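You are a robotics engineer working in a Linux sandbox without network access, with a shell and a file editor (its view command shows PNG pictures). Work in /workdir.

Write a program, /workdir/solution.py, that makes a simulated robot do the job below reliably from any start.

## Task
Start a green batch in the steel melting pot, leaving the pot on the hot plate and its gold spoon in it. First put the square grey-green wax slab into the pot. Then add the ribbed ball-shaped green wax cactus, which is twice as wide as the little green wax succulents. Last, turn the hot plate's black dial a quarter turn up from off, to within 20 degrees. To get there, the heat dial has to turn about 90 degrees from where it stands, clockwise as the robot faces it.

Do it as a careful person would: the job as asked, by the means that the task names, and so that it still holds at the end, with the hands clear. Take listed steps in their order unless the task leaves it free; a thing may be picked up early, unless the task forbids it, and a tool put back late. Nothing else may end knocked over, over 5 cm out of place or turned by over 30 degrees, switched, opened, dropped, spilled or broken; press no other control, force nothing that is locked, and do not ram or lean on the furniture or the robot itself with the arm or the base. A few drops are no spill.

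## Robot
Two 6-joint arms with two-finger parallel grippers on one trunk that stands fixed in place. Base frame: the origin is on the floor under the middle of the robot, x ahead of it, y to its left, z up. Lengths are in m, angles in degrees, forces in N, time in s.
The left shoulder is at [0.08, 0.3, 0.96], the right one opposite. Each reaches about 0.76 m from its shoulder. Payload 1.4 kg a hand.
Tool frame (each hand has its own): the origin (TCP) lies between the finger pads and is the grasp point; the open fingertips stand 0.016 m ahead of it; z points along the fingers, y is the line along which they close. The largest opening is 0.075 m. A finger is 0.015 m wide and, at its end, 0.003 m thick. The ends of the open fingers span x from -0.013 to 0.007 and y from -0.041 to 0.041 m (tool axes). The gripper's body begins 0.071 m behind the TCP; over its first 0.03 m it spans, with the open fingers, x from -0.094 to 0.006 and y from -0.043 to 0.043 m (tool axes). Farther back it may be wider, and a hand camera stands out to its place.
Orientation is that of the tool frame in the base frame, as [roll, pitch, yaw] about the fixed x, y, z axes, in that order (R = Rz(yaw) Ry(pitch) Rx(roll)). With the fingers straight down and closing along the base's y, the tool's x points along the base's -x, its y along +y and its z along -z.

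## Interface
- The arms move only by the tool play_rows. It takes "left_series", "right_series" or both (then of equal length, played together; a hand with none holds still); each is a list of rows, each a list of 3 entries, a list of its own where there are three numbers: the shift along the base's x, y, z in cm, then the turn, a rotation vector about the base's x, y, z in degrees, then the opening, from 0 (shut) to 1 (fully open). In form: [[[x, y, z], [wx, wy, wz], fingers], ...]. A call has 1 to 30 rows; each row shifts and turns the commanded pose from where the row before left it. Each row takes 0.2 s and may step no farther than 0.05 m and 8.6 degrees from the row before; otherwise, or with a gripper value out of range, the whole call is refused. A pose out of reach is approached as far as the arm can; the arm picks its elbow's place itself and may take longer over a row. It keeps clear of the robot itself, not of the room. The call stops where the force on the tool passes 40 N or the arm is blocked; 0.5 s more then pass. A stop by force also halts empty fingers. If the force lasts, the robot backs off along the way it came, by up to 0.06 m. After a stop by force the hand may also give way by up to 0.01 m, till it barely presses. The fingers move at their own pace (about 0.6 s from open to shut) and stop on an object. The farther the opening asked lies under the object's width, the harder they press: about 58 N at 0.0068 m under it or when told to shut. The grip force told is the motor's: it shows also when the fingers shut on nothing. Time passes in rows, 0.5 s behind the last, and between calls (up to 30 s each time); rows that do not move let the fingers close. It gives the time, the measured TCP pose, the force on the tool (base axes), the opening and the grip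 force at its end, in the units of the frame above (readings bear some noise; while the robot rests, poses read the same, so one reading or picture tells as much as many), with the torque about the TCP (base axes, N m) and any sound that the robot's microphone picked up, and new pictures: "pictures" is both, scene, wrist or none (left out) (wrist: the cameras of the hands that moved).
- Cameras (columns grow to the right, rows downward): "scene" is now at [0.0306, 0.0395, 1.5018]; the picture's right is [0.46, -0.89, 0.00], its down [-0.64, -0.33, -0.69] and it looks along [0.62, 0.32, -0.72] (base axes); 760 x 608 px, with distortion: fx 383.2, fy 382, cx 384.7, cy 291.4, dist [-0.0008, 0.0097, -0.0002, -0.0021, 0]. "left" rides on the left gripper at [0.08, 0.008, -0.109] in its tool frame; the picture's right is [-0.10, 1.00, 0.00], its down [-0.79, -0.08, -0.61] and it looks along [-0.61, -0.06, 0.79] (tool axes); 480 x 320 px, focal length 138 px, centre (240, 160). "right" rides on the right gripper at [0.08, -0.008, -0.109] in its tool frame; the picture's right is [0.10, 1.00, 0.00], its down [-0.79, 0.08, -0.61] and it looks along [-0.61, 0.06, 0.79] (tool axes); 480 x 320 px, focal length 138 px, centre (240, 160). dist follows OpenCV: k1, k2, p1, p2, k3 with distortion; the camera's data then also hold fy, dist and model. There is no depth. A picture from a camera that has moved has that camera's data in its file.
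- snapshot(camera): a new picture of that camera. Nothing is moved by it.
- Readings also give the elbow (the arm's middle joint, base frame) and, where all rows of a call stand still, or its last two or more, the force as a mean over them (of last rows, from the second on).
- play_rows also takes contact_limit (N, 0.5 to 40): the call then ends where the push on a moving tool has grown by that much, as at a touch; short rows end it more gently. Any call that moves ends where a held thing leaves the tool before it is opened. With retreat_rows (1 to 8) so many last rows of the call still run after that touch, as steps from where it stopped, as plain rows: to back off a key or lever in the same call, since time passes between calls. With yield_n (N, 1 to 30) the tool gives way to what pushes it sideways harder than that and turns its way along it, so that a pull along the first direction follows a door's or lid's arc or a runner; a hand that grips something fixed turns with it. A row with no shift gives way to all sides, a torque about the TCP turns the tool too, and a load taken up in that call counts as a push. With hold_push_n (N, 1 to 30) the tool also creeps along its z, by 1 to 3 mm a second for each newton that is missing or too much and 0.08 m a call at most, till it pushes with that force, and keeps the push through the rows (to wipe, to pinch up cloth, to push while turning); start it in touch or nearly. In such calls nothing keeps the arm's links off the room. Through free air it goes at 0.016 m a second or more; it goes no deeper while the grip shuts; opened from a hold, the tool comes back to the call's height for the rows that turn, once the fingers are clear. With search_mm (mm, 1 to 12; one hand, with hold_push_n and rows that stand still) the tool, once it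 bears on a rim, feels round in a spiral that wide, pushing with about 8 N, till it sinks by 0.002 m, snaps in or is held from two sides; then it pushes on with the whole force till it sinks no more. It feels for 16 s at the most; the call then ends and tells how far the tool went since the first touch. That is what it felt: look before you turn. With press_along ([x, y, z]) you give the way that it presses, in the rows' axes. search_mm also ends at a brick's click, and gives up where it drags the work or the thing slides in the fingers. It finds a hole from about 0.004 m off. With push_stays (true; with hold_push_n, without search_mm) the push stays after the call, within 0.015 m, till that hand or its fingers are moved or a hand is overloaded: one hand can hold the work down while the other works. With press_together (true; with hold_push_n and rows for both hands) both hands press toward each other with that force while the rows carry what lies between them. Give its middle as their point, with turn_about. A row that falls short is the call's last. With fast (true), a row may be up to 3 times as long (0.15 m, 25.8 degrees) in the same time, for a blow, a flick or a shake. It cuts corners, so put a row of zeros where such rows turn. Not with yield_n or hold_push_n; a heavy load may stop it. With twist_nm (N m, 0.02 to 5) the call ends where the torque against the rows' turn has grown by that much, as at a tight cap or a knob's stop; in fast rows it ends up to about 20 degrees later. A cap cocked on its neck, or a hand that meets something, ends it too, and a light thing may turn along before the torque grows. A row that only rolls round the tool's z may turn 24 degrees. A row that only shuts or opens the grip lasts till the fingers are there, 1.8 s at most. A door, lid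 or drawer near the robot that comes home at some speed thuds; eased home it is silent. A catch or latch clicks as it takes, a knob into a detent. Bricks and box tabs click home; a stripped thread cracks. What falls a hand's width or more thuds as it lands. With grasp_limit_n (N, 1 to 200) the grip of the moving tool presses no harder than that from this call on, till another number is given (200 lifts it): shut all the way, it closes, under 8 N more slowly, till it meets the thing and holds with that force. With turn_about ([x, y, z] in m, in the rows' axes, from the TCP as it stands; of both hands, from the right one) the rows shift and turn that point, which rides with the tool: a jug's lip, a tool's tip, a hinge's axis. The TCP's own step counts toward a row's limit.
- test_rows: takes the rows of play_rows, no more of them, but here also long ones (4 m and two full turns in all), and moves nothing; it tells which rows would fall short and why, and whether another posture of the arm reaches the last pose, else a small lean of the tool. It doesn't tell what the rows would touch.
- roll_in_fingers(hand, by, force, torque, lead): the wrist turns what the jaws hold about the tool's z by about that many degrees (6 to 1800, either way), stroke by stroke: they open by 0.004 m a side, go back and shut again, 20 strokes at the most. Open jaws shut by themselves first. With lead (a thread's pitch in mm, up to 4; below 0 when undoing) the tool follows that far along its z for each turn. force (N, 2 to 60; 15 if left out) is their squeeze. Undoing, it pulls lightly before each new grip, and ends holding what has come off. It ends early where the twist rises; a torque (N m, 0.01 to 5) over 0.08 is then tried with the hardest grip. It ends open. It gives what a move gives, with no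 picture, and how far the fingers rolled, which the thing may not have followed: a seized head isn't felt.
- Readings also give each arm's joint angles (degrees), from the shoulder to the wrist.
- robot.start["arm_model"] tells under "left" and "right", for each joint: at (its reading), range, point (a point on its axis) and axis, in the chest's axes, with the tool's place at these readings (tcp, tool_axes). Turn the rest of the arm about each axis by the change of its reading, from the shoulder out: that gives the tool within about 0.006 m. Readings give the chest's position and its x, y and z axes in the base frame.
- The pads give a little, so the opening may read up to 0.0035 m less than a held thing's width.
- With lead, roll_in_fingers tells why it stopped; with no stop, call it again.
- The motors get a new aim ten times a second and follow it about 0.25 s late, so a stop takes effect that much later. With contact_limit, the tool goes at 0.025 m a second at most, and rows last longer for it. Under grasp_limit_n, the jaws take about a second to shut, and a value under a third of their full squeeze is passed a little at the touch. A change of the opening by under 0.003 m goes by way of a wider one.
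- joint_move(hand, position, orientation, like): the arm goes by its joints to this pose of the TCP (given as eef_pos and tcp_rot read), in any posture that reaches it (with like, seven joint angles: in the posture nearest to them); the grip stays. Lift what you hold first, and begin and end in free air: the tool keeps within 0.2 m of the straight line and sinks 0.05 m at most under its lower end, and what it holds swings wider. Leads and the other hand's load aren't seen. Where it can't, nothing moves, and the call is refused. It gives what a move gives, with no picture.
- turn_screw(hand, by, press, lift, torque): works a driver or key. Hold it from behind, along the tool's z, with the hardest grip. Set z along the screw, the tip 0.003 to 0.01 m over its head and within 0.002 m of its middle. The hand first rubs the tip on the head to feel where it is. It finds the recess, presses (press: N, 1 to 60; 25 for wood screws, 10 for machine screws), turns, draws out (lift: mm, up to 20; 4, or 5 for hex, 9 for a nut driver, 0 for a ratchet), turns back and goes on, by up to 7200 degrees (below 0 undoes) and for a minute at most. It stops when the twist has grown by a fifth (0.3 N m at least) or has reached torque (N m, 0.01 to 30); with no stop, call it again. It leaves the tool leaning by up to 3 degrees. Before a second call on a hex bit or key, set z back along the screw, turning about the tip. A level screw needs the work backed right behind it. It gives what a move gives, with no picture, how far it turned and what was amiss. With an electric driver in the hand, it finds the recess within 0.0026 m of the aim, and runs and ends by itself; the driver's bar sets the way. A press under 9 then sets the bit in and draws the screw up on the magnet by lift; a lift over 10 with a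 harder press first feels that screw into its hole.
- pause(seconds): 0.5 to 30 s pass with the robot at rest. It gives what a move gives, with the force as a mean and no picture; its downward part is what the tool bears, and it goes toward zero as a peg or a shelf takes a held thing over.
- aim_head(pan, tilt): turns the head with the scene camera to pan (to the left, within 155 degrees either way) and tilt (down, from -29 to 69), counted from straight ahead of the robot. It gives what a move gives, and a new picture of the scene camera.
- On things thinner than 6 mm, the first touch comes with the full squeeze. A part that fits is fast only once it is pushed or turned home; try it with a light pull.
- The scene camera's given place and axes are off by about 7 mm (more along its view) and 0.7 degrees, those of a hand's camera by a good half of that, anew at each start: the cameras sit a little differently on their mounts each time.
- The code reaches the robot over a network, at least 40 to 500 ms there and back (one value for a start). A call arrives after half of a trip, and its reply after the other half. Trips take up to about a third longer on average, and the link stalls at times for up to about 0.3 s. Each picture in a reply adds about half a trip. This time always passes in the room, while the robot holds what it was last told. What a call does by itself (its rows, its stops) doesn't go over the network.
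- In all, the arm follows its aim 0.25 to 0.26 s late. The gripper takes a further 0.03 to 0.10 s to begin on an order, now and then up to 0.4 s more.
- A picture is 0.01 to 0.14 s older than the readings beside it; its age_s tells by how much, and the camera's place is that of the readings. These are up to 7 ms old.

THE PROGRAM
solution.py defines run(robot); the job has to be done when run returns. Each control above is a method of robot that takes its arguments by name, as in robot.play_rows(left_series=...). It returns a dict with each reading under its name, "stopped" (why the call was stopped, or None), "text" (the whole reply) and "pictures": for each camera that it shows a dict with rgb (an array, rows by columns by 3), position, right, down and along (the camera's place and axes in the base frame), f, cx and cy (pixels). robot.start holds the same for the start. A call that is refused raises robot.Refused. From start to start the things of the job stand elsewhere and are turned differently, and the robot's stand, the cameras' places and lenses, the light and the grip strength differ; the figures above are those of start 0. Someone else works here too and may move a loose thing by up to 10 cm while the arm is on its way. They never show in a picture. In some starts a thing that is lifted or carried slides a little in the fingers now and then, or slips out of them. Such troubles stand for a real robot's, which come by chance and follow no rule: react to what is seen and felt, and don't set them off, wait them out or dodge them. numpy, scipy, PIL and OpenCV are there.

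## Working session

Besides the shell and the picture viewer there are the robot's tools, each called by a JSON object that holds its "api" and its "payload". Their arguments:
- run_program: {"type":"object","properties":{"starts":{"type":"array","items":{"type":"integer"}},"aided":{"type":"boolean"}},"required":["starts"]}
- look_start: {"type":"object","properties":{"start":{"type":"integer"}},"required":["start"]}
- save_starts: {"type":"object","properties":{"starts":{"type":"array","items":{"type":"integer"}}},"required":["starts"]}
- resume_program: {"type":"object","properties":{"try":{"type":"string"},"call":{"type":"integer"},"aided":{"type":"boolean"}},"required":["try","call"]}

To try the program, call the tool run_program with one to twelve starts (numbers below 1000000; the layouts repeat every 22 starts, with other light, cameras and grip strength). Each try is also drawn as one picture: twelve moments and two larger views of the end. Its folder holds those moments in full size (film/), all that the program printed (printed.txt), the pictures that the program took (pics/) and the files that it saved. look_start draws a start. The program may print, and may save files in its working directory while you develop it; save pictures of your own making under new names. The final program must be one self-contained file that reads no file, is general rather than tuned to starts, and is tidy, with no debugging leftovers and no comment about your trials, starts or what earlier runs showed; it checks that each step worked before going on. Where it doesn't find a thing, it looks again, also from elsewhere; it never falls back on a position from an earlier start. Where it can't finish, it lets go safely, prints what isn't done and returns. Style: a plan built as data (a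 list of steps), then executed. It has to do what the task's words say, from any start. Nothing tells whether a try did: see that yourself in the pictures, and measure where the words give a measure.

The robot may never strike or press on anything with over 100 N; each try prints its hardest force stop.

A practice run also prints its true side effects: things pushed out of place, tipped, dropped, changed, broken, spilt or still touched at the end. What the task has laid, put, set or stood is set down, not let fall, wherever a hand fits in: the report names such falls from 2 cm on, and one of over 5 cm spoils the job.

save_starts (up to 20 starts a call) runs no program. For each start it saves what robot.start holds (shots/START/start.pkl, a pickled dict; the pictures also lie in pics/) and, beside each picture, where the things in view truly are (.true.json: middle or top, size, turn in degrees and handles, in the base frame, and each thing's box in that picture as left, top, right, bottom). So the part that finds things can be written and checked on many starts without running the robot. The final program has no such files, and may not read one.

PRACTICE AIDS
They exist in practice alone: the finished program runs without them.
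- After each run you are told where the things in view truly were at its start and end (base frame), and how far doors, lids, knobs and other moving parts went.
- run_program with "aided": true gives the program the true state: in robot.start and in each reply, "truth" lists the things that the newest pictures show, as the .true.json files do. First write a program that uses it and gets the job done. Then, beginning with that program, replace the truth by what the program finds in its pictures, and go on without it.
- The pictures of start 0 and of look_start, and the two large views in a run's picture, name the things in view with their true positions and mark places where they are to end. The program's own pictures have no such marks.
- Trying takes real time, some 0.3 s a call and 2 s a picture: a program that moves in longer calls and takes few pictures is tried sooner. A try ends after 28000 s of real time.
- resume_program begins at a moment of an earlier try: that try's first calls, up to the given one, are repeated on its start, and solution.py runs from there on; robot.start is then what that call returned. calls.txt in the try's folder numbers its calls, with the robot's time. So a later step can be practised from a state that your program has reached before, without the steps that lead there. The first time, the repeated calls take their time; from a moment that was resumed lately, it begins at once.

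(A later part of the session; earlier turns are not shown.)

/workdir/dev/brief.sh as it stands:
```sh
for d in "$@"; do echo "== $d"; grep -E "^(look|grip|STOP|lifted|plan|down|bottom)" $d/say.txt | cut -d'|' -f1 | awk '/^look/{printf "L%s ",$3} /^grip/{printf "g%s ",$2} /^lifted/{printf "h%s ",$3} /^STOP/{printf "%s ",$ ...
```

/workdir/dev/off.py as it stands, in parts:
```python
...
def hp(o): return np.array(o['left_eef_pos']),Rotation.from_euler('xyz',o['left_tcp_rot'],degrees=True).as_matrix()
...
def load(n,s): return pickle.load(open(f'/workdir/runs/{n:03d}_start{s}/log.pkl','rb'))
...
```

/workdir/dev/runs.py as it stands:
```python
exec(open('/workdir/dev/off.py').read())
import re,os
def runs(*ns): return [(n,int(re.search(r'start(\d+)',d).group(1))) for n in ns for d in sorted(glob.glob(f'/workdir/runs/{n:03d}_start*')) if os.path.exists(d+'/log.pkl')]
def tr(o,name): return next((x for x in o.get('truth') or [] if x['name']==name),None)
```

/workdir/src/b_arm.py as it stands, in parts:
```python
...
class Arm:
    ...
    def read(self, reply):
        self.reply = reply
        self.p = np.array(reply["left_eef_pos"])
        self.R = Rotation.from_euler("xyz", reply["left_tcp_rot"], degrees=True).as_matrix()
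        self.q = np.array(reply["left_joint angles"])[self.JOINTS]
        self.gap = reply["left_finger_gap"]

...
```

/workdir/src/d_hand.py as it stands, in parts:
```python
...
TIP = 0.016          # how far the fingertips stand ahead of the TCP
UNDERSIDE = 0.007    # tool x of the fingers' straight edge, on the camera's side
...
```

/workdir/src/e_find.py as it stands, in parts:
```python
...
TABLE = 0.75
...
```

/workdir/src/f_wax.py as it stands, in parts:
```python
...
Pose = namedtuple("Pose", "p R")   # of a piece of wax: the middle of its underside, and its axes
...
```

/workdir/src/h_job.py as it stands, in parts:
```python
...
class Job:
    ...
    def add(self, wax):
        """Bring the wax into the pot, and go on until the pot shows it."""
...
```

```bash
cd /workdir; ls runs | tail -14; cmp <(cat src/[a-y]_*.py) solution.py && echo same; sh dev/brief.sh runs/020* | cut -c1-260; echo; cut -c1-190 runs/020_start100475/say.txt
```

```text
019_start1012
019_start1014
020_start100475
020_start100477
020_start100478
020_start17105
020_start17107
020_start17108
020_start440027
020_start440028
020_start440029
020_start691160
020_start691161
020_start691162
same
== runs/020_start100475
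L[-8,6,-3] L[1,0,0] g0.054 h[9,-0,20] p[8,-0,20] d[-0,-0,1] p[8,-0,20] b[-1,-0,-1]
L[-4,5,-4] L[-0,-0,-1] STOP stopped in row 6 (left hand): the force on the tool passed its limit at 40 N (the readings are from after the stop); the commanded pose is now the measured one [0.403,0.481,0.765] [-0,-0,-0] 0.068    L[-0,-1,2] L[1,0,-2] g0.051 h[6,
== runs/020_start100477
L[-11,7,0] L[-0,-0,-0] g0.054 h[11,-0,19] p[11,-0,22] d[-1,-2,2] p[11,-0,21] b[-1,1,-3]
L[-11,9,1] L[-2,0,0] g0.051 h[6,-0,22] p[5,-0,22] d[-0,0,0] p[5,-0,22] b[-0,0,0]
== runs/020_start100478
L[-12,-22,-2] L[-0,-3,-0] g0.054 h[11,-0,21] p[10,-0,20] d[-1,-2,0] p[9,-0,21] b[-0,-0,-1]
L[-16,-0,9] L[1,2,-3] g0.051 h[8,-1,19] p[8,-0,20] d[0,3,-0] p[8,-0,18] b[-0,-0,1]
== runs/020_start17105
L[-1,6,-2] L[-0,0,-0] g0.054 h[11,-0,19] p[11,0,22] d[-0,-0,0] p[10,0,22] b[-2,0,-5]
L[3,14,-0] L[0,-1,-1] g0.051 h[4,-0,22] p[3,-0,23] d[-1,-0,0] p[4,-0,22] b[-1,-0,-4]
== runs/020_start17107
L[10,6,-2] L[0,0,0] g0.053 h[11,-0,20] p[11,0,23] d[-0,-0,0] p[10,0,24] b[-1,-0,-0]
L[16,20,-2] L[-3,-1,1] g0.051 h[6,-0,21] p[6,0,22] d[-0,2,0] p[6,0,21] b[-1,0,-3]
== runs/020_start17108
L[1,2,-1] L[0,1,-0] g0.053 h[10,-0,19] p[8,-0,16] d[-0,-3,1] p[10,-0,20] b[0,0,1]
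L[7,2,-3] L[-1,-0,1] g0.051 h[5,-0,20] p[5,-0,20] d[-0,1,0] p[4,-1,21] b[5,0,9]
== runs/020_start440027
L[-3,-12,-3] L[-1,-2,0] g0.054 h[11,-0,20] p[12,0,23] d[-0,0,1] p[11,0,24] b[-2,-0,-2]
L[-0,-9,2] L[-0,-1,-1] g0.051 h[5,-0,22] p[6,-0,22] d[-0,0,0] p[6,-0,20] b[-1,-0,-4]
== runs/020_start440028
L[12,6,-2] L[0,0,0] g0.054 h[12,-0,21] p[11,0,26] d[0,-0,-0] p[12,-0,24] b[-1,-0,-0]
L[20,10,-3] L[-1,-2,0] g0.051 h[5,-0,22] p[5,-0,21] d[0,2,0] p[6,-0,20] b[-0,0,-1]
== runs/020_start440029
L[11,-22,0] L[-0,-3,0] g0.054 h[11,-0,19] p[11,-0,20] d[-1,-4,0] p[11,0,20] b[-3,-0,-10]
L[2,-2,8] L[2,-1,-2] g0.051 h[6,0,22] p[7,-0,21] d[0,3,1] p[7,-0,20] b[-1,0,-5]
== runs/020_start691160
L[8,6,-2] L[0,-0,1] g0.054 h[14,-0,18] p[18,-1,17] d[1,-1,0] p[18,-1,16] b[-0,-1,3]
L[2,5,-2] L[1,-1,-2] g0.051 h[2,-0,22] p[3,0,22] d[-0,0,2] p[3,-0,21] b[-0,1,-5]
== runs/020_start691161
L[11,-2,-1] L[-0,-0,-0] g0.054 h[14,-0,19] p[13,-0,23] d[-1,-2,1] p[13,0,23] b[-1,0,-0]
L[10,-5,-6] L[-3,-1,2] g0.051 h[4,-0,22] p[4,-0,23] d[0,-0,0] p[3,-0,24] b[-1,-1,-1]
== runs/020_start691162
L[16,-1,-2] L[0,1,0] g0.053 h[8,-0,19] p[9,0,21] d[0,-0,0] p[9,-0,23] b[-1,-0,-1]
L[23,5,-9] L[-3,-3,2] g0.051 h[3,-0,22] p[3,-0,23] d[-0,0,-0] p[4,-0,22] b[-1,-0,0]

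survey 45.250 [0.63,0.139,0.778] 0.8058122 [0.658,0.216,0.88]   | [0.67]
pot [-8.8,3.6,-3.1] [-0.7,-1.6,0.4]   | [[0.03,0.52,1.02],[0.17,0.48],0.75,(0.76,[1.7,-0.9,-0.1])]
pot [3.3,4.4,-2.3] [-0.8,-1.2,1.4]   | [0.84,(0.82,[1.8,-0.1,-0.8])]
handle 136 0.2004168 0.09063077   | []
pot [2.8,-1.5,-0.9] [-1.2,-0.8,1.6]   | [0.82,(0.79,[2.8,-0.0,-0.9])]
spoon -85.410 0.3463237 -0.107867956   | []
look 0.120 [-8.2,6.1,-3.1] [-0.4,-0.8,2.0]   | [[0.06],(1.0,0.97,-0.003),(1.0,0.97,-0.003)]
look 0.045 [1.2,0.6,0.0] [0.0,-1.2,1.7]   | [[0.07],(0.99,0.98,-0.003),(0.99,0.98,-0.003)]
grip 0.054 23.200 [9.3,-0.6,20.2]   | []
lifted 0.054 [9.3,-0.3,20.5]   | [('held',0.9,[-0.4,-0.3,0.4,-0.1,1.1,-0.1])]
pot [-0.1,-0.7,-0.2] [-1.3,-0.5,1.6]   | [('held',0.61,[-0.3,0.0,-0.3,0.0,-2.4,0.1]),0.83,(0.78,[1.4,0.8,-0.2])]
spoon -85.410 0.3548207 -0.10923576   | []
plan [-7.4,0.1,-13.1] -0.049 [8.1,-0.3,20.5]   | [((-10),(35),(0),26)]
down 0.040 [-0.4,-0.1,1.1] [-0.8,-0.7,1.7]   | [('held',0.63,[0.1,-0.2,-0.4,-0.1,-0.5,0.6]),0.53,(0.8,[1.1,-0.1,-0.4])]
plan [-7.2,0.2,-13.3] -0.049 [8.1,-0.3,20.2]   | [((-10),(35),(0),26)]
bottom [-1.0,-0.0,-1.1] [0.9,-0.2,1.5]   | []
pot [0.2,-2.2,-0.4] [-1.3,-0.8,1.7]   | [0.79,(0.76,[3.2,0.8,-1.9])]
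spoon -90.670 0.30543432 0.104560375   | []
look 0.120 [-4.3,5.2,-4.3] [-0.4,-1.7,1.2]   | [[0.21],(0.87,0.88,-0.004),(0.86,0.88,-0.005)]
look 0.045 [-0.7,-0.2,-1.2] [-0.1,-1.3,1.0]   | [[0.27],(0.69,0.88,-0.005),(0.69,0.88,-0.006)]
STOP stopped in row 6 (left hand): the force on the tool passed its limit at 40 N (the readings are from after the stop); the commanded pose is now the measured one [0.403,0.481,0.765] [-0.4
look 0.120 [-0.2,-1.1,2.4] [-0.4,-1.6,1.0]   | [[0.16],(0.75,0.86,-0.003),(0.74,0.86,-0.003)]
look 0.045 [1.1,0.4,-2.5] [-0.4,-1.7,1.2]   | [[0.3],(0.68,0.85,-0.005),(0.7,0.86,-0.006)]
grip 0.051 17.000 [5.2,-0.1,19.7]   | []
lifted 0.051 [6.3,-0.9,21.4]   | [('held',0.53,[-0.6,-0.9,2.3,0.0,5.0,0.4])]
pot [0.0,-0.5,-1.1] [-1.2,-0.8,0.8]   | [('held',0.69,[0.2,0.3,-0.3,-0.0,2.5,-0.3]),0.77,(0.77,[3.0,1.0,-2.6])]
spoon -90.670 0.2922341 0.10493708   | []
plan [-13.8,1.5,-12.2] -0.034 [7.5,-0.7,20.9]   | [((0),(35),(0),3)]
down 0.040 [-0.7,0.1,0.9] [-1.1,-0.9,0.9]   | [('held',0.64,[1.1,-0.0,-1.3,0.0,-0.4,-0.2]),0.55,(0.8,[2.3,1.6,-0.6])]
plan [-12.2,1.3,-13.5] -0.034 [8.4,-0.7,19.6]   | [((0),(35),(0),3)]
bottom [-0.9,0.1,-3.7] [-4.8,0.0,0.2]   | []
pot [0.7,2.6,0.1] [-1.2,-0.7,0.5]   | [0.79,(0.82,[2.2,1.1,-1.4])]
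spoon -90.670 0.29900882 0.5209098   | []
dial0 [-4.1,12.6,-2.7] [-1.6,-0.8,1.0]   | [(4,1.36)]
dial1 [1.6,-2.0,-0.5] [-1.3,-0.8,0.6]   | [(((44),(32)),(0.02)),(2,0.9)]
dial2 [-0.0,0.1,0.0] [-0.9,-1.2,0.4]   | [(2,1.09)]
angle -2.850 [] 12.000 9.000   | [0.79]
dial2 [-1.6,-1.2,0.9] [-0.839,-0.977,0.701]   | [(2,1.11)]
angle 14.715 [] 12.000 9.000   | [0.75]
dial2 [0.8,0.6,-0.3] [-1.2,-0.8,0.4]   | [(2,1.1)]
angle 27.966 [] 12.000 10.248   | [0.79]
dial2 [-1.7,-0.9,0.2] [-1.2,-0.8,0.6]   | [(2,1.12)]
angle 48.150 [] 12.000 12.000   | [0.83]
dial2 [2.2,1.4,-0.3] [-1.2,-0.8,0.3]   | [(2,1.09)]
angle 65.150 [] 12.000 11.891   | [0.71]
dial2 [-0.3,-0.2,-0.0] [-1.2,-0.8,0.3]   | [(2,1.09)]
angle 88.349 [] 12.000 12.000   | [0.78]
```

```bash
cd /workdir; cat > dev/graspz.py <<'E'
exec(open('/workdir/dev/runs.py').read())
rows={'wax slab':[],'wax cactus':[]}
for n,s in runs(*map(int,sys.argv[1:])):
    L=load(n,s)
    for i,(t,o) in enumerate(L):
        if t!='open': continue
        name=L[i-1][0][5:];S=o['state'];pose=Pose(*S['places'][name]);P,R=hp(o);R=S['error']@R
        tips=[P+R@[x,y,TIP] for x in (UNDERSIDE,-.0054) for y in (-o['left_finger_gap']/2,o['left_finger_gap']/2)]
        h=min(t[2] for t in tips)-pose.p[2];gap=L[i+1][1]['left_finger_gap'] if L[i+1][0]=='shut' else 0
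        rows[name].append((h*1e3,o['left_ft_force'][2]-L[i-1][1]['left_ft_force'][2],(pose.p[2]-TABLE)*1e3,gap*1e3,s))
for k,r in rows.items():
    print(k,'tip over underside / force rise / z est / gap');print(' '.join('%.1f/%.0f/%.0f/%.1f'%x[:4] for x in sorted(r)))
E
python dev/graspz.py 17 18 19 20; grep -E "^(plan|bottom|lifted)" runs/020_start691161/say.txt | cut -c1-120; echo; for d in runs/019* runs/020*; do grep -E "^plan" $d/say.txt | sed -n 2p | awk -v d=$d '{print substr(d,15), $3, $4, $6}'; done
```

```text
wax slab tip over underside / force rise / z est / gap
1.4/5/-2/53.7 1.6/2/-0/53.6 1.7/3/1/53.8 2.2/3/-3/53.7 2.4/3/1/53.6 2.5/1/-3/53.9 2.6/2/-3/53.6 2.7/3/-0/53.8 2.7/2/-1/53.6 2.7/-1/-1/53.7 2.7/0/-1/53.4 2.7/2/-3/53.6 2.8/4/-2/53.7 2.8/3/-1/53.9 2.9/3/-1/53.8 3.0/2/-2/53.5 3.1/5/-3/53.6 3.1/1/-2/53.5 3.2/2/-2/53.5 3.2/2/-0/53.8 3.2/1/-3/53.6 3.3/-0/-3/53.5 3.3/3/-2/53.6 3.5/2/-2/53.9 3.5/1/-4/53.7 3.6/2/-1/53.5 3.8/2/-3/53.7 4.1/1/-1/53.6 4.2/2/-3/53.4
wax cactus tip over underside / force rise / z est / gap
-0.2/1/9/50.8 -0.2/2/-4/50.9 0.3/0/-1/50.8 0.6/3/-8/50.9 0.7/1/-3/50.8 0.8/-0/-4/50.8 0.9/1/8/50.8 0.9/1/-2/50.8 1.2/2/-7/51.0 1.3/1/-1/50.9 1.3/1/6/50.9 1.3/4/-3/50.7 1.4/6/6/51.0 1.6/1/-3/51.0 1.8/0/3/51.0 1.8/0/-7/50.8 1.8/1/0/50.9 1.9/1/2/51.1 2.1/4/8/50.9 2.2/1/5/50.7 2.3/0/-5/50.8 2.3/1/1/50.8 2.4/2/-6/51.0 2.4/2/-1/51.0 2.5/5/-9/50.6 2.6/5/-2/50.5 2.7/4/4/50.7 2.9/5/-2/50.6
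lifted 0.054 [14.5,-0.6,19.1]   | [('held',0.86,[-0.0,-0.7,-0.4,-0.2,0.7,-0.1])]
plan [-4.4,1.1,-4.1] -0.047 [13.8,-0.4,23.3]   | [((0),(56),(0),30)]
plan [-5.0,0.7,-4.1] -0.047 [13.6,0.2,23.7]   | [((0),(56),(0),30)]
bottom [-1.3,0.9,-0.0] [0.4,-0.1,1.4]   | []
lifted 0.051 [4.5,-0.7,22.4]   | [('held',0.58,[-2.1,-0.8,4.7,-0.1,8.2,0.4])]
plan [-4.0,3.3,-4.1] -0.028 [4.5,-0.5,23.4]   | [((0),(56),(0),15)]
plan [-5.0,3.6,-4.1] -0.028 [3.5,-0.6,24.0]   | [((0),(56),(0),16)]
bottom [-1.3,-1.7,-1.6] [8.8,-1.6,0.5]   | []

1002 -0.042 [14.2,-1.1,17.3] [((0),(62),(0),36)]
1005 -0.041 [17.1,-1.9,20.1] [((10),(68),(0),37)]
1008 -0.041 [14.3,-0.9,21.3] [((0),(65),(0),37)]
1009 -0.046 [9.6,-0.0,22.1] [((0),(44),(0),29)]
1010 -0.047 [10.1,-0.2,21.3] [((-10),(41),(0),27)]
1011 -0.050 [8.5,0.1,21.7] [((-10),(50),(0),28)]
1012 -0.045 [17.2,-1.3,17.9] [((0),(62),(0),32)]
1014 -0.047 [9.0,-0.7,18.1] [((-10),(50),(0),31)]
100475 -0.049 [8.1,-0.3,20.2] [((-10),(35),(0),26)]
100477 -0.046 [11.0,-0.1,21.5] [((0),(53),(0),31)]
100478 -0.048 [9.8,-0.4,21.6] [((0),(50),(0),30)]
17105 -0.052 [10.8,0.0,22.4] [((-20),(35),(0),21)]
17107 -0.049 [10.5,0.6,24.9] [((-10),(50),(0),28)]
17108 -0.052 [10.2,-0.2,20.9] [((10),(44),(0),24)]
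440027 -0.051 [11.3,0.2,24.7] [((-10),(44),(0),25)]
440028 -0.049 [12.7,-0.0,24.5] [((-10),(53),(0),28)]
440029 -0.049 [11.9,0.0,20.6] [((0),(41),(0),26)]
691160 -0.046 [18.0,-1.5,16.9] [((0),(59),(0),31)]
691161 -0.047 [13.6,0.2,23.7] [((0),(56),(0),30)]
691162 -0.046 [9.5,-0.1,23.3] [((0),(44),(0),29)]
```

```bash
cd /workdir; cat > /tmp/t9.py <<'E'
exec(open('/workdir/dev/runs.py').read())
for n,s in runs(13,14,16,17,18):
    L=load(n,s);known={};out=set()
    for i,(t,o) in enumerate(L):
        for x in o.get('truth') or []:
            if 'centre' not in x or x['name'] in ('grey-green wax slab','green wax cactus'): continue
            known.setdefault(x['name'],[]).append((i,np.array(x['centre'])))
    for k,v in known.items():
        if max(sum(j==i for j,_ in v) for i,_ in v)>1 or 'wax heart' in k: continue
        d=[(i,np.linalg.norm(c-v[0][1])) for i,c in v if np.linalg.norm(c-v[0][1])>.006]
        if d: out.add((k,d[0][0],round(d[-1][1]*1e3)))
    if out: print(n,s,out)
E
python /tmp/t9.py; cat runs/01[6-9]*/say.txt runs/020*/say.txt | grep ^plan | sed -E 's/.*\| \[\(\((-?[0-9]+)\),\([0-9]+\),\((-?[0-9]+)\).*/swing \1 roll \2/' | sort | uniq -c
```

```text
13 0 {('plump-leaved wax succulent', 9, 58)}
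13 17 {('plump-leaved wax succulent', 9, 58), ('long gold spoon', 13, 8)}
13 19 {('long gold spoon', 35, 7)}
13 4 {('long gold spoon', 30, 10), ('steel melting pot', 33, 7)}
14 17 {('steel melting pot', 26, 7), ('long gold spoon', 26, 16), ('plump-leaved wax succulent', 9, 58)}
14 4 {('long gold spoon', 25, 9)}
16 22 {('plump-leaved wax succulent', 9, 58)}
16 25 {('plump-leaved wax succulent', 9, 58)}
16 28 {('plump-leaved wax succulent', 9, 58)}
16 39 {('plump-leaved wax succulent', 10, 58), ('long gold spoon', 26, 7)}
16 42 {('long gold spoon', 25, 6), ('plump-leaved wax succulent', 9, 58)}
17 100 {('steel melting pot', 28, 7), ('plump-leaved wax succulent', 5, 58), ('long gold spoon', 15, 13)}
18 34 {('plump-leaved wax succulent', 5, 58)}
18 36 {('long gold spoon', 27, 12)}
18 37 {('plump-leaved wax succulent', 5, 58)}
18 38 {('long gold spoon', 27, 8)}
18 40 {('plump-leaved wax succulent', 5, 58)}
18 41 {('long gold spoon', 27, 10)}
18 61 {('plump-leaved wax succulent', 11, 58)}
     32 swing -10 roll 0
      8 swing -20 roll 0
     78 swing 0 roll 0
     10 swing 10 roll 0
      1 swing 10 roll 12
      6 swing 20 roll 0
```

```bash
cd /workdir && ls && ls src dev keep && wc -l src/*.py solution.py && cat src/a_base.py src/b_arm.py
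```

```text
dev
keep
lib.py
pics
runs
shots
solution.py
src
start0
tab.py
dev:
ba.py
ba2.py
brief.sh
drv.py
e1.py
e2.py
e3.py
e4.py
endtoend.py
env.py
geo.py
graspz.py
kin.py
lineset.py
mock.py
off.py
plays.py
poteval.py
potset.py
runs.py
sheet.py
simarm.py
stages.py
t1.py
t2.py
t3.py
t4.py
t5.py
vis.py
x1.py
x2.py
x3.py

keep:
src_012
src_014
src_016
src_017
src_018
src_019

src:
a_base.py
b_arm.py
c_view.py
d_hand.py
e_find.py
f_wax.py
g_release.py
h_job.py
    71 src/a_base.py
   146 src/b_arm.py
   168 src/c_view.py
    95 src/d_hand.py
   229 src/e_find.py
   143 src/f_wax.py
   117 src/g_release.py
   391 src/h_job.py
  1360 solution.py
  2720 total
"""Start a green wax batch: slab into the pot, cactus into the pot, heat dial a quarter turn up.

The left arm does the job.  The head camera gives a first map of the desk; the hand camera
then measures each thing again, relative to the fingers, right before it is touched.
Lengths are in metres and angles in degrees.
"""
from collections import namedtuple
from itertools import combinations

import cv2
import numpy as np
from scipy import ndimage
from scipy.optimize import least_squares
from scipy.spatial.transform import Rotation
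from scipy.special import softmax

UP = np.array([0.0, 0.0, 1.0])


class Failed(Exception):
    """A step could not be completed."""


class Interrupted(Failed):
    """A move ended early, or the fingers lost what they held.  Worth another try."""


# ---------------------------------------------------------------- geometry

def unit(v):
    v = np.asarray(v, float)
    return v / np.maximum(np.linalg.norm(v, axis=-1, keepdims=True), 1e-12)


def turn(rotvec):
    """Rotation matrix of a rotation vector in degrees."""
    return Rotation.from_rotvec(rotvec, degrees=True).as_matrix()


def rotvec(matrix):
    return Rotation.from_matrix(matrix).as_rotvec(degrees=True)


def heading(yaw):
    a = np.radians(yaw)
    return np.stack([np.cos(a), np.sin(a), np.zeros_like(a)], -1)


def bearing(v):
    return np.degrees(np.arctan2(v[1], v[0]))


def wrap(angle, period=360):
    return (angle + period / 2) % period - period / 2


def tool_axes(azimuth, tilt, roll=0):
    """Fingers tilted from straight down toward an azimuth, with the hand camera trailing."""
    return turn([0, 0, azimuth]) @ turn([0, -tilt, 0]) @ np.diag([-1.0, 1, -1]) @ turn([0, 0, roll])


def circle(radius, z=0.0, n=36):
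    return radius * heading(np.arange(n) * 360 / n) + z * UP


def lattice(half, step):
    """Offsets that fill a box with these half sizes."""
    axes = [step * np.arange(-int(h / step), int(h / step) + 1) for h in half]
    return np.stack(np.meshgrid(*axes), -1).reshape(-1, len(half))


# ---------------------------------------------------------------- the arm

class Arm:
    """Kinematics and motion of the left arm, with its joint friction allowed for."""

    JOINTS = [0, 1, 3, 4, 5, 6]
    FRICTION = np.array([0.17, 0.65, 0.55, 0.33, 0.33, 0.3])   # how far each joint stops short
    MIN_ELBOW = 35   # any straighter, the arm shakes
    MAX_GAP = 0.075

    def __init__(self, robot):
        self.robot = robot
        model, chest = robot.start["arm_model"]["left"], np.array(robot.start["chest position"])
        self.zero = np.array(model["at"])[self.JOINTS]
        self.limits = np.array(model["range"])[self.JOINTS] + [2.0, -2.0]
        self.limits[2, 0] = self.MIN_ELBOW
        self.points = np.array(model["point"])[self.JOINTS] + chest
        self.axes = unit(np.array(model["axis"])[self.JOINTS])
        self.zero_tcp = np.array(model["tcp"]) + chest
        self.read(robot.start)
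        self.zero_axes = self.R
        self.grip = 1.0
        self.rebase()

    def read(self, reply):
        self.reply = reply
        self.p = np.array(reply["left_eef_pos"])
        self.R = Rotation.from_euler("xyz", reply["left_tcp_rot"], degrees=True).as_matrix()
        self.q = np.array(reply["left_joint angles"])[self.JOINTS]
        self.gap = reply["left_finger_gap"]

    def rebase(self):
        """Take the measured pose as the commanded one."""
        self.goal, self.command = self.q, (self.p, self.R)
        self.lead, self.trim = np.zeros(6), np.zeros(6)

    def forward(self, q):
        """TCP, tool axes, and each joint's point and axis."""
        R, t, points, axes = np.eye(3), np.zeros(3), [], []
        for point, axis, angle in zip(self.points, self.axes, np.radians(q - self.zero)):
            points.append(R @ point + t)
            axes.append(R @ axis)
            R = R @ cv2.Rodrigues(axis * angle)[0]
            t = points[-1] - R @ point
        return R @ self.zero_tcp + t, R @ self.zero_axes, np.array(points), np.array(axes)

    def inverse(self, p, R, seed=None):
        """The joint angles that come nearest to a pose, and by how much they miss it."""
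        q = np.array(self.zero if seed is None else seed, float)
        for _ in range(30):
            t, Q, points, axes = self.forward(q)
            miss = np.r_[p - t, 0.2 * cv2.Rodrigues(R @ Q.T)[0].ravel()]
            J = np.vstack([np.cross(axes, t - points).T, 0.2 * axes.T])
            step = np.degrees(np.linalg.solve(J.T @ J + 1e-4 * np.eye(6), J.T @ miss))
            new = np.clip(q + step / max(1, np.abs(step).max() / 20), *self.limits.T)
            if np.abs(new - q).max() < 0.005:
                break
            q = new
        return q, np.linalg.norm(miss)

    def reaches(self, p, R, spare=0):
        """Does the arm reach this pose, with so many degrees of its elbow to spare?"""
        q, miss = self.inverse(p, R)
        return miss < 5e-4 and q[2] >= self.MIN_ELBOW + spare

    def leaned(self, p, R):
        """The axes R, leaned outward just as far as the arm needs to reach p."""
        across = np.cross(unit((p - self.points[0]) * [1, 1, 0]), UP)
        for lean in range(0, 60, 2):
            if self.reaches(p, turn(lean * across) @ R):
                return turn(lean * across) @ R
        raise Failed("a place is out of reach")

    def line(self, p, R, speed):
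        """Joint angles, one set a row, along a straight line of the tool."""
        p0, R0 = self.forward(self.goal)[:2]
        spin = rotvec(R @ R0.T)
        rows = int(np.ceil(max(np.linalg.norm(p - p0) / (0.2 * speed), np.linalg.norm(spin) / 5, 1)))
        path = [self.goal]
        for s in np.arange(1, rows + 1) / rows:
            path.append(self.inverse(p0 + s * (p - p0), turn(s * spin) @ R0, path[-1])[0])
        return path[1:]

    def swing(self, p, R, speed):
        """Joint angles, one set a row, along a straight line of the joints."""
        end, miss = self.inverse(p, R, self.goal)
        if miss > 0.003:
            raise Failed("a pose is out of reach")
        length = np.linalg.norm(p - self.forward(self.goal)[0])
        rows = int(np.ceil(max(length / (0.2 * speed), np.abs(end - self.goal).max() / 4, 1)))
        return list(np.linspace(self.goal, end, rows + 1)[1:])

    def rows_to(self, q):
        """The rows that take the command to joint angles q, leading each joint by its friction."""
        self.lead = np.clip(self.lead + 8 * (q - self.goal), -self.FRICTION, self.FRICTION)
        self.trim = self.trim * np.exp(-np.linalg.norm(q - self.goal) / 20)
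        self.goal = q
        p, R = self.forward(q + self.lead + self.trim)[:2]
        shift, spin = p - self.command[0], rotvec(R @ self.command[1].T)
        self.command = p, R
        n = int(np.ceil(max(np.linalg.norm(shift) / 0.048, np.linalg.norm(spin) / 8.4, 1)))
        return [[(100 * shift / n).tolist(), (spin / n).tolist(), self.grip]] * n

    def play(self, path, rest=1, **options):
        """Run a joint path.  False if the call was stopped on the way."""
        rows = [row for q in path for row in self.rows_to(q)]
        rows += [[[0, 0, 0], [0, 0, 0], self.grip]] * rest
        for first in range(0, len(rows), 30):
            self.read(self.robot.play_rows(left_series=rows[first:first + 30], pictures="none", **options))
            if first + 30 >= len(rows) or self.reply["stopped"]:
                PLAYS.append(dict(n=len(path), rest=rest, goal=self.goal, lead=self.lead, trim=self.trim, q=self.q, p=self.p, R=self.R, cmd=self.command, log=len(LOG), t=self.reply["time_s"], f=self.reply["left_ft_force"], stopped=self.reply["stopped"]))
            if self.reply["stopped"]:
                self.rebase()
                return False
        return True

    def settle(self):
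        """Trim the command until the tool reads where it was sent."""
        p, R, points, axes = self.forward(self.goal)
        J = np.vstack([np.cross(axes, p - points).T, 0.1 * axes.T])
        for _ in range(3):
            if np.linalg.norm(p - self.p) < 0.003:
                break
            miss = np.r_[p - self.p, 0.1 * np.radians(rotvec(R @ self.R.T))]
            short = np.degrees(np.linalg.solve(J.T @ J + 0.08 ** 2 * np.eye(6), J.T @ miss))
            self.lead = np.clip(self.lead + 1.3 * short, -self.FRICTION, self.FRICTION)
            self.trim = self.trim + 0.7 * short
            self.trim /= max(1, np.abs(self.trim).max() / 1.2)
            self.play([self.goal])

    def move(self, p, R, speed=0.15, straight=False, exact=False, **options):
        done = self.play((self.line if straight else self.swing)(np.array(p, float), R, speed), **options)
        if done and exact:
            self.settle()
        return done

    def relax(self):
        """Drop the lead, which the jolt of a grip would turn into a step."""
        self.lead = np.zeros(6)
        self.play([self.goal], rest=0)

    def set_gap(self, gap, **options):
        self.grip = float(np.clip(gap / self.MAX_GAP, 0, 1))
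        return self.play([], rest=2, **options)
```

```bash
cd /workdir && cat src/h_job.py
```

```text
# ---------------------------------------------------------------- the job

PARK = np.array([0.24, 0.52, 1.13])     # out of the head camera's way, fingers against the wall
TRAVEL = TABLE + 0.2                    # TCP height that clears everything on the desk
WORK_AREA = np.array([0.45, 0.25, TABLE])
HEAD_AIMS = [(5, 52), (20, 45), (-10, 45), (10, 62)]


class Job:
    def __init__(self, robot):
        self.robot, self.arm = robot, Arm(robot)
        self.mount = self.desk = self.pot = None
        self.places = {}                # where each piece of wax was seen last
        self.wax = self.held = None     # what the fingers hold, and its pose in the tool frame
        self.picked_at = None           # the hand's pose when it took that wax
        self.greenness = None           # of the pot's contents
        self.leveller = Leveller(self.arm)
        self.error = np.eye(3)          # from the hand's read axes to its true ones, as last seen

    # ------------------------------------------------------------ moving and looking

    def radial(self, p):
        return bearing(p - self.arm.points[0])

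    def go(self, p, R, **options):
        """Bring the hand to p with the true axes R, or as near to those axes as it reaches."""
        arm = self.arm
        done = arm.move(p, arm.leaned(p, self.error.T @ R), **options)
        stopped = arm.reply["stopped"]
        if not done:
            say("STOP", stopped, arm.p, arm.reply["left_ft_force"], arm.gap)
        if self.wax and not done:
            arm.play([], rest=3)
        if self.wax and arm.gap < 0.5 * self.wax.width:
            name, self.wax, self.held = self.wax.name, None, None
            raise Interrupted("the %s slipped out" % name)
        if not done:
            raise Interrupted("the arm was stopped (%s)" % stopped)

    def shift(self, offset, **options):
        self.go(self.arm.p + offset, self.error @ self.arm.R, straight=True, **options)

    def travel(self, p, R):
        """Go to a pose by way of the free air over the desk."""
        if self.arm.p[2] < TRAVEL - 0.015:
            self.shift((TRAVEL - self.arm.p[2]) * UP, speed=0.12, rest=0)
        if p[2] < TRAVEL:
            self.go(np.r_[p[:2], TRAVEL], R, rest=0)
        self.go(p, R, straight=p[2] < TRAVEL, speed=0.1 if p[2] < TRAVEL else 0.15, rest=2)

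    def park(self):
        self.travel(PARK, tool_axes(50, 65))

    def shot(self):
        arm = self.arm
        reply = self.robot.snapshot(camera="left")
        LOG.append((self.tag, dict(arm.reply, pictures=reply["pictures"], truth=reply.get("truth"), state=self.state())))
        return reply["pictures"]["left"], arm.p, arm.R, arm.gap

    def state(self):
        return dict(mount=self.mount, desk=self.desk and (self.desk.origin, self.desk.yaw), error=self.error,
                    pot=self.pot and tuple(self.pot), held=self.held and tuple(self.held), wax=self.wax and self.wax.name,
                    places={k.name: v and tuple(v) for k, v in self.places.items()})

    def look(self, learn=True):
        """A levelled view from the hand, with held wax measured and masked."""
        arm = self.arm
        view = hand_view(self.shot(), self.mount)
        view.correct(turn(self.leveller.guess()))
        askew = pot_bodies(self.pot) + [pose.p + wax.body @ pose.R.T for wax, pose in self.places.items() if pose]
        if self.wax:
            R = view.error @ arm.R
            self.held = measure_held(view, self.wax, self.held, R) or self.held
            view.hidden |= view.mask(view.tcp + (self.held.p + self.wax.body @ self.held.R.T) @ R.T, grow=4)
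        self.leveller.level(view, self.desk, askew, learn)
        self.error = view.error
        return view

    def head_views(self):
        for pan, tilt in HEAD_AIMS:
            reply = self.robot.aim_head(pan=pan, tilt=tilt)
            LOG.append(("scene", reply))
            yield View(reply["pictures"]["scene"])

    # ------------------------------------------------------------ getting ready

    def calibrate(self):
        self.tag = "cal"
        self.park()
        for _ in range(3):
            shots = []
            for gap in (0, Arm.MAX_GAP):
                self.arm.set_gap(gap)
                shots.append(self.shot())
            self.mount = calibrate_mount(shots)
            if self.mount:
                return
            self.shift(0.03 * UP)
        raise Failed("the hand camera does not show the fingers")

    def survey(self):
        for view in self.head_views():
            yaw = Lines(view).room_yaw()
            desk, score = max((spot_hot_plate(view, Desk(WORK_AREA + DIAL_HEIGHT * UP, facing), (0.45, 0.42, 0), 0.006)
                               for facing in (yaw, yaw - 90)), key=lambda found: found[1])
            rim = spot_pot(view, np.r_[desk.to_base(BURNER)[:2], POT_RIM], (0.07, 0.07, 0), 0.003)
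            say("survey", yaw, desk.origin, score, rim)
            if score > 0.6 and rim is not None:
                self.desk, self.pot = desk, Pot(rim, None, None)
                self.places = {wax: spot_wax(view, wax, WORK_AREA, 0.5, 0.26) for wax in (Slab, Cactus)}
                return
        raise Failed("the hot plate and its pot are not in sight")

    # ------------------------------------------------------------ the pot

    def over_pot(self, back, up, tilt):
        """A pose from which the hand camera looks into the pot, clear of the shelf."""
        rim = self.pot.rim
        p, R = rim - back * heading(self.radial(rim)) + up * UP, tool_axes(self.radial(rim), tilt)
        depth = self.desk.from_base(p + hand_points(self.arm.gap) @ R.T)[:, 0].max()
        return p - max(depth - SHELF_FRONT + 0.035, 0) * self.desk.axes[:, 0], R

    def find_pot(self, back, up, tilt):
        """Look at the pot from above; if it is not where it was, look more widely."""
        for half in (0.03, 0.06, 0.11):
            self.travel(*self.over_pot(back, up, tilt))
            view = self.look()
            rim = measure_pot(view, self.pot.rim, half)
            say("pot", rim is not None and rim - self.pot.rim, rotvec(view.error))
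            if rim is not None:
                self.pot = self.pot._replace(rim=rim)
                return view
            back, up = back + 0.03, up + 0.01
        raise Failed("the pot is not in sight")

    def look_into_pot(self):
        """Update the pot and its spoon.  Gives the view."""
        view = self.find_pot(0.03, 0.11, 45)
        spoon, clearness = find_spoon(view, self.pot.rim)
        if clearness > 0.1 or self.pot.spoon is None:
            self.pot = self.pot._replace(spoon=spoon)
        say("spoon", bearing(spoon[1] - spoon[0]), clearness, green_in_pot(view, self.pot.rim))
        return view

    def inspect_pot(self):
        self.tag = "handle"
        scores = 0
        for pose in ((0.14, 0.09, 30), (0.09, 0.13, 30)):
            view = self.find_pot(*pose)
            scores = scores + find_handle(view, self.pot.rim)
        in_the_way = np.abs(wrap(np.arange(360) - self.radial(self.pot.rim))) > 70
        self.pot = self.pot._replace(handle=np.argmax(scores * in_the_way))
        say("handle", self.pot.handle, scores[self.pot.handle], (scores * in_the_way * (np.abs(wrap(np.arange(360) - self.pot.handle)) > 12)).max())
        self.tag = "empty"
        view = self.look_into_pot()
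        self.greenness = green_in_pot(view, self.pot.rim)

    # ------------------------------------------------------------ the wax

    def search(self, wax):
        self.park()
        for view in self.head_views():
            self.places[wax] = spot_wax(view, wax, WORK_AREA, 0.5, 0.3)
            if self.places[wax]:
                return
        raise Failed("the %s is not in sight" % wax.name)

    def grasp_pose(self, wax, azimuth):
        """TCP and axes with the fingertips just over the table, on both sides of the wax."""
        pose = self.places[wax]
        if wax is Slab:
            azimuth += wrap(bearing(pose.R[:, 0]) - azimuth, 90)
        R = tool_axes(azimuth, wax.tilt)
        return pose.p + wax.overreach * heading(azimuth) + wax.clearance * UP - R @ [UNDERSIDE, 0, TIP], R

    def approach(self, wax):
        """Close in on the wax, look by look.  False if it is lost from sight."""
        azimuth = self.radial(self.places[wax].p) if wax is Slab else self.desk.yaw - 20
        p, R = self.grasp_pose(wax, azimuth)
        self.travel(p - 0.12 * R[:, 2], R)
        distance = 0.12
        for _ in range(7):
            view = self.look()
            last, self.places[wax] = self.places[wax], measure_wax(view, wax, self.places[wax])
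            say("look", distance, self.places[wax] and self.places[wax].p - last.p, rotvec(view.error))
            if self.places[wax] is None:
                return False
            p, R = self.grasp_pose(wax, azimuth)
            aside = np.linalg.norm(np.cross(p - self.arm.p, R[:, 2]))
            if distance < 0.1 and aside < 0.006:
                self.go(p, R, straight=True, speed=0.05, exact=True)
                return True
            if distance < 0.1 and aside > 0.02:
                self.shift(-0.06 * R[:, 2])
            distance = 0.12 if aside > 0.035 else 0.045
            self.go(p - distance * R[:, 2], R, straight=True, speed=0.08, exact=distance < 0.1)
        return False

    def pick(self, wax):
        arm = self.arm
        for _ in range(4):
            self.tag = "pick " + wax.name
            if self.places[wax] is None:
                self.search(wax)
            arm.set_gap(wax.opening)
            if not self.approach(wax):
                self.places[wax] = None
                continue
            R, pose = self.error @ arm.R, self.places[wax]
            self.tag = "open"; self.shot()
            arm.relax()
            arm.set_gap(0, grasp_limit_n=wax.squeeze)
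            arm.play([], rest=5)
            say("grip", arm.gap, arm.reply["left_gripper_force"], R.T @ (pose.p - arm.p))
            if abs(arm.gap - wax.width + 0.003) < 0.01:
                self.wax, self.held = wax, Pose(R.T @ (pose.p - arm.p) * [1, 0, 1], R.T @ pose.R)
                self.places[wax], self.picked_at = None, (arm.p, R)
                self.tag = "shut"; self.shot()
                self.shift(0.02 * UP, speed=0.05, rest=0)
                self.shift(-0.09 * R[:, 2], speed=0.1)
                self.tag = "lifted"; self.look()
                say("lifted", arm.gap, self.held.p)
                return
            arm.set_gap(wax.opening)
            self.shift(-0.1 * R[:, 2], speed=0.08)
        raise Failed("the %s could not be picked up" % wax.name)

    def over_release(self, height, near=None):
        """Plan where to let go, and hold the wax over that place, so high over the rim."""
        tcp, R = plan_release(self.arm, self.desk, self.pot, self.wax, self.held, self.error, near)
        lowest = (tcp + (self.held.p + self.wax.body @ self.held.R.T) @ R.T)[:, 2].min()
        say("plan", tcp, lowest, self.held.p)
        self.go(self.pot.rim + tcp + (height - lowest) * UP, R, straight=True, speed=0.05, exact=True)
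        return self.pot.rim + tcp, R

    def put_in_pot(self):
        self.tag = "over " + self.wax.name
        self.look_into_pot()
        p, R = self.over_release(0.04)
        self.tag = "down 0.040"
        view = self.look()
        rim = measure_pot(view, self.pot.rim, 0.012)
        say(self.tag, rim is not None and rim - self.pot.rim, rotvec(view.error))
        if rim is not None:
            self.pot = self.pot._replace(rim=rim)
        p, R = self.over_release(0.01, near=R)
        self.go(p + 0.018 * UP, R, straight=True, speed=0.04, exact=True)
        self.go(p, R, straight=True, speed=0.03)
        self.tag = "bottom"; self.shot()
        say("bottom", self.arm.p - p, self.arm.reply["left_ft_force"])
        self.let_go()

    def let_go(self):
        self.arm.set_gap(self.wax.width + 0.007)
        self.arm.play([], rest=3)
        self.wax = self.held = None
        self.tag = "released"; self.shot()
        self.shift(0.07 * UP, speed=0.05, rest=0)

    def add(self, wax):
        """Bring the wax into the pot, and go on until the pot shows it."""
        for _ in range(6):
            try:
                if not self.wax:
                    self.pick(wax)
                self.put_in_pot()
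            except Interrupted as trouble:
                print("Trying again, because %s." % trouble)
                self.tag = "trouble"; self.shot()
                if self.wax or self.arm.p[2] < POT_RIM - POT_DEPTH:
                    continue
            self.tag = "check " + wax.name
            view = self.look_into_pot()
            greenness = green_in_pot(view, self.pot.rim)
            if greenness > self.greenness + wax.greener:
                self.greenness = greenness
                return
        raise Failed("the %s did not get into the pot" % wax.name)

    def give_up(self):
        """Put back what the fingers hold, and take the hand away."""
        try:
            if self.wax:
                self.travel(*self.picked_at)
                self.let_go()
            self.park()
        except (Failed, self.robot.Refused):
            print("The hand could not be taken away.")

    # ------------------------------------------------------------ the dial

    def see_dial(self, half):
        for attempt in range(3):
            view = self.look(learn=half > 0.03)
            desk = measure_hot_plate(view, self.desk, half * (1 + attempt))
            if desk:
                say(self.tag, self.desk.from_base(desk.origin), rotvec(view.error))
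                self.desk, self.error = desk, view.error
                return view
            self.shift(0.008 * UP - 0.008 * self.desk.axes[:, 0])
        raise Failed("the dial is not in sight")

    def turn_dial(self, target):
        """Roll the dial round with the underside of the shut fingers, stroke by stroke."""
        self.arm.grip = 0
        self.tag = "dial0"
        front = self.desk.to_base([-0.1, 0.03, 0.15]), tool_axes(self.desk.yaw - 30, 45)
        self.travel(*front)
        self.see_dial(0.04)
        R, normal, tangent = plan_rolling(self.arm, self.desk, self.pot, self.error)

        def go(lift, along, offset=(0, 0, 0), **options):
            self.go(touch_dial(self.desk, R, normal, tangent, lift, along) + self.desk.axes @ offset, R, **options)

        def stroke(first, last, press):
            try:
                go(0.005, first, straight=True, speed=0.05, exact=True)
                go(-press, first, straight=True, speed=0.03, rest=0)
                go(-press, last, straight=True, speed=0.015)
                go(0.01, last, straight=True, speed=0.04, rest=0)
            except Interrupted as trouble:
                print("Trying again, because %s." % trouble)

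        try:
            self.tag = "dial1"
            go(0.03, 0.003, (-0.025, 0, 0.025))
            self.see_dial(0.016)
            angle, expected, press, length = 0.0, 0.0, 0.012, 0.009
            for attempt in range(24):
                self.tag = "dial2"
                go(0.012, 0.003, (0, 0, 0.015 + 0.003 * (attempt % 2)), straight=True, speed=0.05, exact=True)
                reading = read_dial(self.see_dial(0.008), self.desk)
                if reading is None:
                    continue
                progress = wrap(reading - angle - expected, DIAL_STEP) + expected
                angle += progress
                say("angle", angle, [t["now"] for t in LOG[-1][1].get("truth") or [] if t["name"] == "heat dial"], press * 1000, length * 1000)
                if abs(angle - target) < 8:
                    return
                if expected:
                    press = min(press + 0.003 * (progress / expected < 0.5), 0.021)
                    length = np.clip(length * 20 / max(abs(progress), 1), 0.007, 0.012)
                expected = 17 * np.sign(target - angle)
                length = min(length, 0.006 + abs(target - angle) / 3500)
                stroke(*(0.002, 0.002 + length)[::int(np.sign(expected))], press)
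            raise Failed("the dial stands at about %.0f degrees" % angle)
        finally:
            go(0.03, 0.003, (-0.025, 0, 0.025), straight=True, speed=0.06, rest=0)
            self.go(*front)


PLAN = [
    ("check the hand camera", Job.calibrate, {}),
    ("find the hot plate, the pot and the wax", Job.survey, {}),
    ("look at the pot", Job.inspect_pot, {}),
    ("put the slab into the pot", Job.add, {"wax": Slab}),
    ("put the cactus into the pot", Job.add, {"wax": Cactus}),
    ("turn the dial a quarter turn up", Job.turn_dial, {"target": 90}),
    ("take the hand away", Job.park, {}),
]


def run(robot):
    job = Job(robot)
    try:
        for index, (name, step, arguments) in enumerate(PLAN):
            try:
                step(job, **arguments)
            except (Failed, robot.Refused) as trouble:
                job.give_up()
                print("Stopped, because %s. Not done: %s." % (trouble, "; ".join(step[0] for step in PLAN[index:])))
                return
        print("Done.")
    finally:
        import pickle
        pickle.dump(LOG, open("log.pkl", "wb"))
        pickle.dump(PLAYS, open("plays.pkl", "wb"))
        open("say.txt", "w").write("\n".join(SAID))


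LOG, SAID, PLAYS = [], [], []


def say(*things):
    def show(t):
        if isinstance(t, (np.ndarray, list)) and len(t) and not isinstance(t[0], (str, list, tuple)):
            t = np.array(t, float)
            return str((t * 1000 if np.abs(t).max() < 0.15 else t).round(3 if 0.15 <= np.abs(t).max() < 1.0 else 1).tolist()).replace(" ", "")
        return "%.3f" % t if isinstance(t, float) else str(t)
    SAID.append(" ".join(map(show, things)) + "   | " + str(DEBUG).replace("np.float64", "").replace("np.int64", "").replace(" ", ""))
    DEBUG.clear()
```

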